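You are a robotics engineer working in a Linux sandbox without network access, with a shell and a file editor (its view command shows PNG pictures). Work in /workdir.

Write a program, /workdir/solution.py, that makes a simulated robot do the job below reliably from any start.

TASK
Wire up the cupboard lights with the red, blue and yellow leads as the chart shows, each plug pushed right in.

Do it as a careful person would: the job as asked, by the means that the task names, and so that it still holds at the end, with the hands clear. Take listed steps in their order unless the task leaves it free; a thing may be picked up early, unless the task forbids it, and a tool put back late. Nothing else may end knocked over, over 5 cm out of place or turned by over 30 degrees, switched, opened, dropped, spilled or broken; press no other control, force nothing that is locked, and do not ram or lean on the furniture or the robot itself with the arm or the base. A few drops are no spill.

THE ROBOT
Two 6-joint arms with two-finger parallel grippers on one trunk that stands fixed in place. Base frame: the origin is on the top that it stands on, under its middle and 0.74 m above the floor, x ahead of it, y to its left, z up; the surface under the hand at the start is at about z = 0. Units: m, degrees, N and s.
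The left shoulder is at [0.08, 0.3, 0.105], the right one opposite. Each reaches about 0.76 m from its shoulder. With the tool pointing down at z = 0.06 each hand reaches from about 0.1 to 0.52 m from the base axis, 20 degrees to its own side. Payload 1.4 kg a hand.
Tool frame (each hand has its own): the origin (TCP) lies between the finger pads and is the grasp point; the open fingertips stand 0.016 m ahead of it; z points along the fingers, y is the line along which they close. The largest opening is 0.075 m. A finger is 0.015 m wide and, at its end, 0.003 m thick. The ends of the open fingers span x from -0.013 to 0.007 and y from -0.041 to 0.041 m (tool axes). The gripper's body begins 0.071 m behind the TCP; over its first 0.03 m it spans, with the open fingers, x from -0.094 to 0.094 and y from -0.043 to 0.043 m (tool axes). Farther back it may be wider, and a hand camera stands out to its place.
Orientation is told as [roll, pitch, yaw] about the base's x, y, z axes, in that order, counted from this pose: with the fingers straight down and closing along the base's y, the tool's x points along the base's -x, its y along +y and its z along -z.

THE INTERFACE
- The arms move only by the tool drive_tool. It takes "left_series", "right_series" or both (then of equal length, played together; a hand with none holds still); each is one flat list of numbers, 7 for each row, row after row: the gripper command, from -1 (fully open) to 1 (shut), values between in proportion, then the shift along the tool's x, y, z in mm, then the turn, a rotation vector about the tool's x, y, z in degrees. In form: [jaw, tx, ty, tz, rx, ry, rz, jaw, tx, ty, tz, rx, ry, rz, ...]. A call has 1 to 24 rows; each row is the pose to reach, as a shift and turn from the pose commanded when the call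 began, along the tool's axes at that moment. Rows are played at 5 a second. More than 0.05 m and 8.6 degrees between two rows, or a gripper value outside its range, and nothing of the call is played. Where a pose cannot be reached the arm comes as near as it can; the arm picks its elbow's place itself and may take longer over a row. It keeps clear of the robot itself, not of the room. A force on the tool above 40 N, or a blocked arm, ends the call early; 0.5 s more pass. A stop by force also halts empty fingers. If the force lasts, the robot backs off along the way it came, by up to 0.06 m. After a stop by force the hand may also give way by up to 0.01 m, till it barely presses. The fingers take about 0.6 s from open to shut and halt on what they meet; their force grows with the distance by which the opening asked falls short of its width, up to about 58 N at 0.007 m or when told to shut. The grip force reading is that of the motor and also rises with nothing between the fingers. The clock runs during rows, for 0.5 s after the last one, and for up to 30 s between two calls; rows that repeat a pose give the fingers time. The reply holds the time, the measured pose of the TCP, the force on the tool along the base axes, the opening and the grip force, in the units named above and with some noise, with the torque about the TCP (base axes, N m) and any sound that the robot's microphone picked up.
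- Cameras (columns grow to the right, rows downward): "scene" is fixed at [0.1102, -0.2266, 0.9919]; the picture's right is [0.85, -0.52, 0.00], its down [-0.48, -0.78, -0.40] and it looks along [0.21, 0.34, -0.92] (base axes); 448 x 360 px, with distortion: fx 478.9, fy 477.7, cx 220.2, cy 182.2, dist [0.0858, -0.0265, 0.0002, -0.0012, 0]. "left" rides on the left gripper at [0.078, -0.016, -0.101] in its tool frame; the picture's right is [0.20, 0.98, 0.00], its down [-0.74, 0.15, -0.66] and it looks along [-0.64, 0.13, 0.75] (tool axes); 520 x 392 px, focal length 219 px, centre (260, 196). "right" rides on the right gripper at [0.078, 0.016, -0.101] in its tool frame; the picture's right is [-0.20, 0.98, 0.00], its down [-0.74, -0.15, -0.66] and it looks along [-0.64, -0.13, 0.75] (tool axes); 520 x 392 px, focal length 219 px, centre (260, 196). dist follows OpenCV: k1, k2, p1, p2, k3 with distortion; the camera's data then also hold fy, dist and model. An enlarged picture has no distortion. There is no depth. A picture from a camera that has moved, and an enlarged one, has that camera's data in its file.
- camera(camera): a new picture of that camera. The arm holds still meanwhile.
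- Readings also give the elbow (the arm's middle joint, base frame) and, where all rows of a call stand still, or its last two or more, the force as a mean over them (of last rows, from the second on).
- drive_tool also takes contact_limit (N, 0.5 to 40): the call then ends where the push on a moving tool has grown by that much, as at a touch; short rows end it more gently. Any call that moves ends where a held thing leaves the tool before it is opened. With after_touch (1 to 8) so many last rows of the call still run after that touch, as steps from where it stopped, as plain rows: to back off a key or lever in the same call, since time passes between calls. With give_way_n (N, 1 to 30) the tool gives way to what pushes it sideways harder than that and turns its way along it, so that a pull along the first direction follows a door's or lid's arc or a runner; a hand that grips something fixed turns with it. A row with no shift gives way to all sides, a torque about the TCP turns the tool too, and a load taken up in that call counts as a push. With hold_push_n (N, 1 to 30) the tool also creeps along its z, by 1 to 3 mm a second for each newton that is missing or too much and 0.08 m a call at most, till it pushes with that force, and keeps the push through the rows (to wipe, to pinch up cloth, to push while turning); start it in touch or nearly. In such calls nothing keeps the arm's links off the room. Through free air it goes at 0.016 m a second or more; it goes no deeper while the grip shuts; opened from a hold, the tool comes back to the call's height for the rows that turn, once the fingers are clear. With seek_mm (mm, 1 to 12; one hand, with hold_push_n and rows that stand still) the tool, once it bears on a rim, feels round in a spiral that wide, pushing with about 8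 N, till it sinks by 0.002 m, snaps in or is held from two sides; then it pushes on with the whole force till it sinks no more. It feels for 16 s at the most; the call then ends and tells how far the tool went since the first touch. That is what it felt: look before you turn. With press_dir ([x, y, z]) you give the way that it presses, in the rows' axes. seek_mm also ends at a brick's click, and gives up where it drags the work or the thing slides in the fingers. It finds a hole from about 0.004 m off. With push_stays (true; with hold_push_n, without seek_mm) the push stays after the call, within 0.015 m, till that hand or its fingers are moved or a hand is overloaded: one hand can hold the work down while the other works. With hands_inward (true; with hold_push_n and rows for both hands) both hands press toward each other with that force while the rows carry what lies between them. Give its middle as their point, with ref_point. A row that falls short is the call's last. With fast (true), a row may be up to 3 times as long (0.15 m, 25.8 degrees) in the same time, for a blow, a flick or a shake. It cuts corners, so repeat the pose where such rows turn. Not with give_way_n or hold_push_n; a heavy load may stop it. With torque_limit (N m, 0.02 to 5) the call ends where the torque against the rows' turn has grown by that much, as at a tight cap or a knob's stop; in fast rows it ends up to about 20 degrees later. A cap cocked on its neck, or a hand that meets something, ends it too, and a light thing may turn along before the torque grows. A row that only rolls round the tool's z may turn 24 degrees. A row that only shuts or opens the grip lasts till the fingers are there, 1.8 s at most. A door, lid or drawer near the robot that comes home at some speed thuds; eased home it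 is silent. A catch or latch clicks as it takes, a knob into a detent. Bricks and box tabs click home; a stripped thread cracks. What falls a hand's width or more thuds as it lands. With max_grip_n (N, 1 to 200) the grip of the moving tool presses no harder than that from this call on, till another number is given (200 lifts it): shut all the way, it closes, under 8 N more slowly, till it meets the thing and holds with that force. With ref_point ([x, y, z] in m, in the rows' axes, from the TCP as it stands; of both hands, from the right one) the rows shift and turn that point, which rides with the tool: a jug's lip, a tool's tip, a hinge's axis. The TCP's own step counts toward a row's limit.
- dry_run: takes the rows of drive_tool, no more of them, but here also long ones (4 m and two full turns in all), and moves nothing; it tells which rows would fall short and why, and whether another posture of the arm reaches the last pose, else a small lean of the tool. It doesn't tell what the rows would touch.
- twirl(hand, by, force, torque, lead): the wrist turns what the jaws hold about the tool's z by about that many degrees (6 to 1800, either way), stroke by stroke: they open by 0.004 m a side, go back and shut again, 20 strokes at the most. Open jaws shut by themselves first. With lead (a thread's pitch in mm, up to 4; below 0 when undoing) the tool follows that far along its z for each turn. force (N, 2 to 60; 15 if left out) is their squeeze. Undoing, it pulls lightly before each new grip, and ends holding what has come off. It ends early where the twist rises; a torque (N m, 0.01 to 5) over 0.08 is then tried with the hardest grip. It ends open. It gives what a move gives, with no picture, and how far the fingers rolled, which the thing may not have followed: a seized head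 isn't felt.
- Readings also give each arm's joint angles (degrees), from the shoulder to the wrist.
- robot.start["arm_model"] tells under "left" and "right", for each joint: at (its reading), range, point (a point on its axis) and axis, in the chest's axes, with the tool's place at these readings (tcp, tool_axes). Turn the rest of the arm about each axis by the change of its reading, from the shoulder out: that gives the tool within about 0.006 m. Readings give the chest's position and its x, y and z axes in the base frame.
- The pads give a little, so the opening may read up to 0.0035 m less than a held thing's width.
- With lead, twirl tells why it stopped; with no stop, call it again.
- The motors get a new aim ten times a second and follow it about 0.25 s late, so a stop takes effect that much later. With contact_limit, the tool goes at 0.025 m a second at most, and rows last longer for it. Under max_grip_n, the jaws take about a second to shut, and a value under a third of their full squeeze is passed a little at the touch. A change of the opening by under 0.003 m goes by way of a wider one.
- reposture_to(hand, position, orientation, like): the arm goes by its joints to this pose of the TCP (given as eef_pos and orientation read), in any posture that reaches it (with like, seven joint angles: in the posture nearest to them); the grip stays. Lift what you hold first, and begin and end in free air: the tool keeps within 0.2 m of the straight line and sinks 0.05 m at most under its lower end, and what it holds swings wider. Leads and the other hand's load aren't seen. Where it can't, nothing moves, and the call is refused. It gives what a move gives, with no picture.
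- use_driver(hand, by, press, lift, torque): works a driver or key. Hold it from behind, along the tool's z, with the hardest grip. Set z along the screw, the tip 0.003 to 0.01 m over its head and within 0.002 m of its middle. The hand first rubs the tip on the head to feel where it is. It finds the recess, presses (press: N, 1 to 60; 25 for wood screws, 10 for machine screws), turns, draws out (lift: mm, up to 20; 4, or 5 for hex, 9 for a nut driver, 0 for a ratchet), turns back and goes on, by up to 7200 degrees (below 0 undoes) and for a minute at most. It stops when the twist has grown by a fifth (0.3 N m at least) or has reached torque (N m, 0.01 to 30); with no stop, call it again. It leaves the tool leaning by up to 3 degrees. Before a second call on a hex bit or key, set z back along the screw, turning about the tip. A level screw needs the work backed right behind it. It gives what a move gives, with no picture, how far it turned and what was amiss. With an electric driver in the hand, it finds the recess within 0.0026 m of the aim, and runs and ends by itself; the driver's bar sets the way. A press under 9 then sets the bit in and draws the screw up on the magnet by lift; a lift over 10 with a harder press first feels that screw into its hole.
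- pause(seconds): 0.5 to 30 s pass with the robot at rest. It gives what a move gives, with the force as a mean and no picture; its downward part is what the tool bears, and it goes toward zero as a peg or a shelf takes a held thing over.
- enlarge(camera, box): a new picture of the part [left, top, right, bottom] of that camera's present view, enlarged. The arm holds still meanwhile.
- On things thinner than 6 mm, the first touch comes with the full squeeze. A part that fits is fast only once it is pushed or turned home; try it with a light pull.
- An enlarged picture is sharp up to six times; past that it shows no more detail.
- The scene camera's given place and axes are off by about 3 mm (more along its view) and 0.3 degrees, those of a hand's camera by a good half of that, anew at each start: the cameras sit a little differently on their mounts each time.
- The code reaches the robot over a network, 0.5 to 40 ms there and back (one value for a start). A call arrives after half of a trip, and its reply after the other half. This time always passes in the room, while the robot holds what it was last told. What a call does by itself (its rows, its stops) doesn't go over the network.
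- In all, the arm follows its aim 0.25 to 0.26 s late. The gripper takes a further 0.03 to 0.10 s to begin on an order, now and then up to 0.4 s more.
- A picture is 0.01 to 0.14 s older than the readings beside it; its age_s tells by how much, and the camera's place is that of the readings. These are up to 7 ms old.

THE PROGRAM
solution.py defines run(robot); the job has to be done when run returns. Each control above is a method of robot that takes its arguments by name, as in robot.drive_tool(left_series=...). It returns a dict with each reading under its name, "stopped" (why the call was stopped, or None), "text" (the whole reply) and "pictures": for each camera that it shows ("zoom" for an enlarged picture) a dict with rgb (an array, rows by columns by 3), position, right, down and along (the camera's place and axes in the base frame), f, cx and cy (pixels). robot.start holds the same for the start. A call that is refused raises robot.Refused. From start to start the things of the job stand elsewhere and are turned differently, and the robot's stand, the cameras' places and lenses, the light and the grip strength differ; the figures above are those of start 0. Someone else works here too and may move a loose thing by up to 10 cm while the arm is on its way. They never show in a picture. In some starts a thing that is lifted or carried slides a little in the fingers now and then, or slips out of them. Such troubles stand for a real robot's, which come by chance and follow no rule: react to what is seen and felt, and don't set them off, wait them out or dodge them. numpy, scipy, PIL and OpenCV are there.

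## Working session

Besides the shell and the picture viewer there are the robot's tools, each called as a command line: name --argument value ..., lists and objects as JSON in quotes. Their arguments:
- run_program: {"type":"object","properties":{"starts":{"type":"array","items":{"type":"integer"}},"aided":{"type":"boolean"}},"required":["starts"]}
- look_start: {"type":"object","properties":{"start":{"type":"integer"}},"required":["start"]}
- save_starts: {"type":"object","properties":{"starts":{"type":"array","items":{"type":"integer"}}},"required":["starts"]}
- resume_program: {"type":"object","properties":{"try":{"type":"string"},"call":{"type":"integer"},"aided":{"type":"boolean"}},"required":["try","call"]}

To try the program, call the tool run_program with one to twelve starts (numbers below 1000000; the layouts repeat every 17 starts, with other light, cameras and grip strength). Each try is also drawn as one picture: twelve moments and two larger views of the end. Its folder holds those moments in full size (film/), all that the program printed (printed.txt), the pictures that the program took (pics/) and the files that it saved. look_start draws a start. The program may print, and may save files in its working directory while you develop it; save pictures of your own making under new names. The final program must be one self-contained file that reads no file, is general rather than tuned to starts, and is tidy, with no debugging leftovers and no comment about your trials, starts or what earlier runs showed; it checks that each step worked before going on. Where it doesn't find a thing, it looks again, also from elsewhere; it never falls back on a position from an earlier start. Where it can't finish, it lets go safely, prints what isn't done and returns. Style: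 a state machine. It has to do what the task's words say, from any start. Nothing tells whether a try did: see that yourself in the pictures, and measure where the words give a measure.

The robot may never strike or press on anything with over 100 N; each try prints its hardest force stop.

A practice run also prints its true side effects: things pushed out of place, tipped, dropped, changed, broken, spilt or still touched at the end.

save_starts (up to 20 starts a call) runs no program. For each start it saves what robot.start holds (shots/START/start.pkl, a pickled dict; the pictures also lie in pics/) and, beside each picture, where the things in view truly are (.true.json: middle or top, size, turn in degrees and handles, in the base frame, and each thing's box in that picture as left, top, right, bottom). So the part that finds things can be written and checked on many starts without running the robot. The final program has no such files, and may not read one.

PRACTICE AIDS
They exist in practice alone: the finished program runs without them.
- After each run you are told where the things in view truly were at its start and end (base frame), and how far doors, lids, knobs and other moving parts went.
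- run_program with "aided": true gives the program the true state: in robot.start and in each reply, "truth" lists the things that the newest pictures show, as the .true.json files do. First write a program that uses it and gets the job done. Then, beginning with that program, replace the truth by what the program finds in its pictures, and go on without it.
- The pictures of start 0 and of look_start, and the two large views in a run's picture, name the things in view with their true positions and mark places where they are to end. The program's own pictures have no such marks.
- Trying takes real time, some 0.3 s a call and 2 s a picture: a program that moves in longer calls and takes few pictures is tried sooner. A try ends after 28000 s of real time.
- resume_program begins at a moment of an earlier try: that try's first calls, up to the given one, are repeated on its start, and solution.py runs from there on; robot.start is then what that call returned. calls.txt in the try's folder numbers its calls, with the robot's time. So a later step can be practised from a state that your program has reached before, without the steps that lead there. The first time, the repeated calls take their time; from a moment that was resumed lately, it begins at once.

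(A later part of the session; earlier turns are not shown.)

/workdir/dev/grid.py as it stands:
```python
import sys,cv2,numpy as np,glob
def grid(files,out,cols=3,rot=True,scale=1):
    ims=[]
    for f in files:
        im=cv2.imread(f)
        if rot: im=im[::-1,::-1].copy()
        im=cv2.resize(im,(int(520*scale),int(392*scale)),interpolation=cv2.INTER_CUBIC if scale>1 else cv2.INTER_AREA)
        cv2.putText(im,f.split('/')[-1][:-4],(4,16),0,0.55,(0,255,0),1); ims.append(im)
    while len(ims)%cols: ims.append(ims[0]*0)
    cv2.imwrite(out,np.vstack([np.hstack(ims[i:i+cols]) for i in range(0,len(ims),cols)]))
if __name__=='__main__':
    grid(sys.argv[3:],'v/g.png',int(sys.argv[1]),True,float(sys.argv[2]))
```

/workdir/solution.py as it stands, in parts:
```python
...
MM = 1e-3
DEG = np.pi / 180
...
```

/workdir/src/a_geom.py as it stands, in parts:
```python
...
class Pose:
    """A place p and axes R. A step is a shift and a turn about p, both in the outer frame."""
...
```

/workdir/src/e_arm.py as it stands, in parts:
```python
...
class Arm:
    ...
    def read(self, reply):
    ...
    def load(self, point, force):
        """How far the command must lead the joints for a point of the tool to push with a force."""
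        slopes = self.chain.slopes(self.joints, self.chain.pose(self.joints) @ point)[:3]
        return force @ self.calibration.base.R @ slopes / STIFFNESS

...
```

View /workdir/v/a.png

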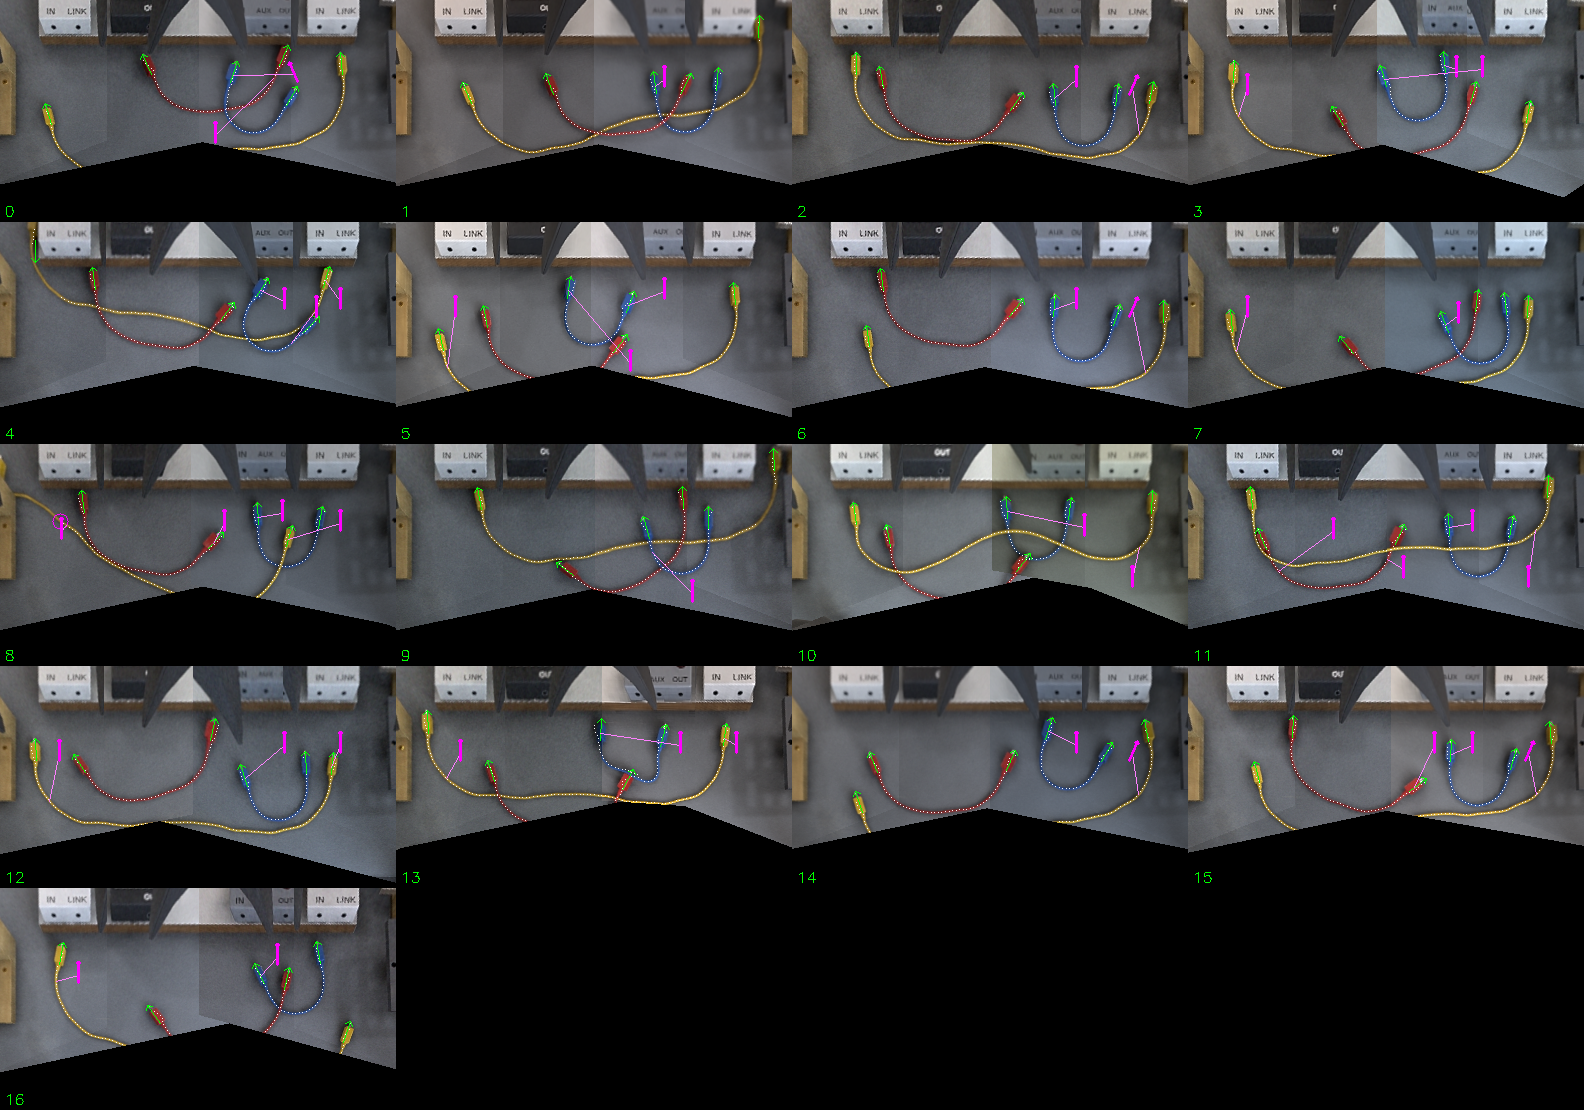

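```bash
cd /workdir; cat > /tmp/t.py <<'E'
exec(open('/workdir/dev/lib.py').read())
for d in sorted(glob.glob('runs/009_*')+glob.glob('runs/010_*')):
    s=int(d.split('start')[1]); log=pickle.load(open(d+'/log.pkl','rb')); notes=pickle.load(open(d+'/notes.pkl','rb'))
    base=Pose(*notes[-1]['base']); T={}
    for n,k,o in log:
        for t in o.get('truth',[]): T.setdefault(t['name'],t)
    out=[]
    for n in ('orange cross screwdriver','grid frame','steel face plate'):
        if n in T: out.append('%s %s b%s'%(n[:4],np.round((base@np.array(T[n]['centre']))[:2]/MM),np.round(np.array(T[n]['centre'][:2])/MM)))
    print(s-17,np.round(base.p[:2]/MM),'%.1f'%(base.heading/DEG),*out)
print(T.keys())
E
python3 /tmp/t.py
python3 - <<'E'
import sys; sys.path.insert(0,'/workdir/dev')
import os; os.chdir('/workdir')
from grid import grid
import glob
fs=[]
for s in (25,21,18):
    d=glob.glob('runs/0[01][09]_start%d'%s)[0]; print(sorted(os.listdir(d+'/pics'))[:40:2] if s==25 else '')
    L=sorted(glob.glob(d+'/pics/*_left.png')); R=sorted(glob.glob(d+'/pics/*_right.png')); fs+=[L[-1],R[-1]]
grid(fs,'v/g.png',2,True,1.3)
E
```

```text
0 [-373.  -63.] -0.2 oran [-31. 330.] b[341. 395.] grid [ -78. -362.] b[ 297. -297.] stee [  97. -362.] b[ 472. -297.]
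1 [-375.  -60.] -0.7 oran [-29. 331.] b[341. 395.] grid [ -82. -361.] b[ 297. -297.] stee [  93. -363.] b[ 472. -297.]
2 [-383.  -64.] -0.9 oran [-36. 326.] b[341. 395.] grid [ -90. -366.] b[ 297. -297.] stee [  85. -368.] b[ 472. -297.]
3 [-385.  -57.] -2.0 oran [-31. 326.] b[341. 395.] grid [ -99. -364.] b[ 297. -297.] stee [  76. -370.] b[ 472. -297.]
4 [-368.  -63.] 0.4 oran [-30. 334.] b[341. 395.] grid [ -69. -358.] b[ 297. -297.] stee [ 106. -357.] b[ 472. -297.]
5 [-380.  -65.] -0.0 oran [-39. 330.] b[341. 395.] grid [ -83. -362.] b[ 297. -297.] stee [  92. -362.] b[ 472. -297.]
6 [-374.  -64.] -0.6 oran [-29. 328.] b[341. 395.] grid [ -80. -364.] b[ 297. -297.] stee [  95. -366.] b[ 472. -297.]
7 [-381.  -65.] 0.0 oran [-40. 330.] b[341. 395.] grid [ -84. -362.] b[ 297. -297.] stee [  91. -362.] b[ 472. -297.]
8 [-387.  -67.] 1.3 oran [-55. 336.] b[341. 395.] grid [ -83. -357.] b[ 297. -297.] stee [  92. -353.] b[ 472. -297.]
9 [-368.  -60.] -1.6 oran [-16. 325.] b[341. 395.] grid [ -80. -366.] b[ 297. -297.] stee [  95. -371.] b[ 472. -297.]
10 [-339.  -66.] -0.5 oran [-45. 327.] b[291. 395.] grid [ -95. -365.] b[ 247. -297.] stee [  80. -366.] b[ 422. -297.]
11 [-383.  -62.] -0.4 oran [-40. 331.] b[341. 395.] grid [ -88. -361.] b[ 297. -297.] stee [  87. -362.] b[ 472. -297.]
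12 [-368.  -60.] -1.5 oran [-18. 326.] b[341. 395.] grid [ -79. -364.] b[ 297. -297.] stee [  96. -369.] b[ 472. -297.]
13 [-370.  -67.] 1.0 oran [-37. 335.] b[341. 395.] grid [ -68. -358.] b[ 297. -297.] stee [ 107. -355.] b[ 472. -297.]
14 [-377.  -68.] -0.6 oran [-32. 324.] b[341. 395.] grid [ -83. -368.] b[ 297. -297.] stee [  92. -369.] b[ 472. -297.]
15 [-368.  -64.] 0.0 oran [-27. 331.] b[341. 395.] grid [ -71. -361.] b[ 297. -297.] stee [ 104. -361.] b[ 472. -297.]
16 [-374.  -65.] 1.4 oran [-43. 339.] b[341. 395.] grid [ -70. -354.] b[ 297. -297.] stee [ 105. -350.] b[ 472. -297.]
dict_keys(['red link lead', 'red plug', 'blue link lead', 'blue plug', 'yellow link lead', 'yellow plug', 'steel face plate', 'orange cross screwdriver', 'grid frame', 'brown fuse carrier', 'red fuse carrier', 'wiring chart', 'white fuse module', 'appliance switch leaflet', 'hinge screw'])
['000_left.json', '000_right.json', '000_scene.json', '004_left.json', '005_zoom.json', '006_zoom.json', '007_right.json', '008_zoom.json', '009_zoom.json', '012_left.json', '013_zoom.json', '014_zoom.json', '015_right.json', '016_zoom.json', '017_zoom.json']
```

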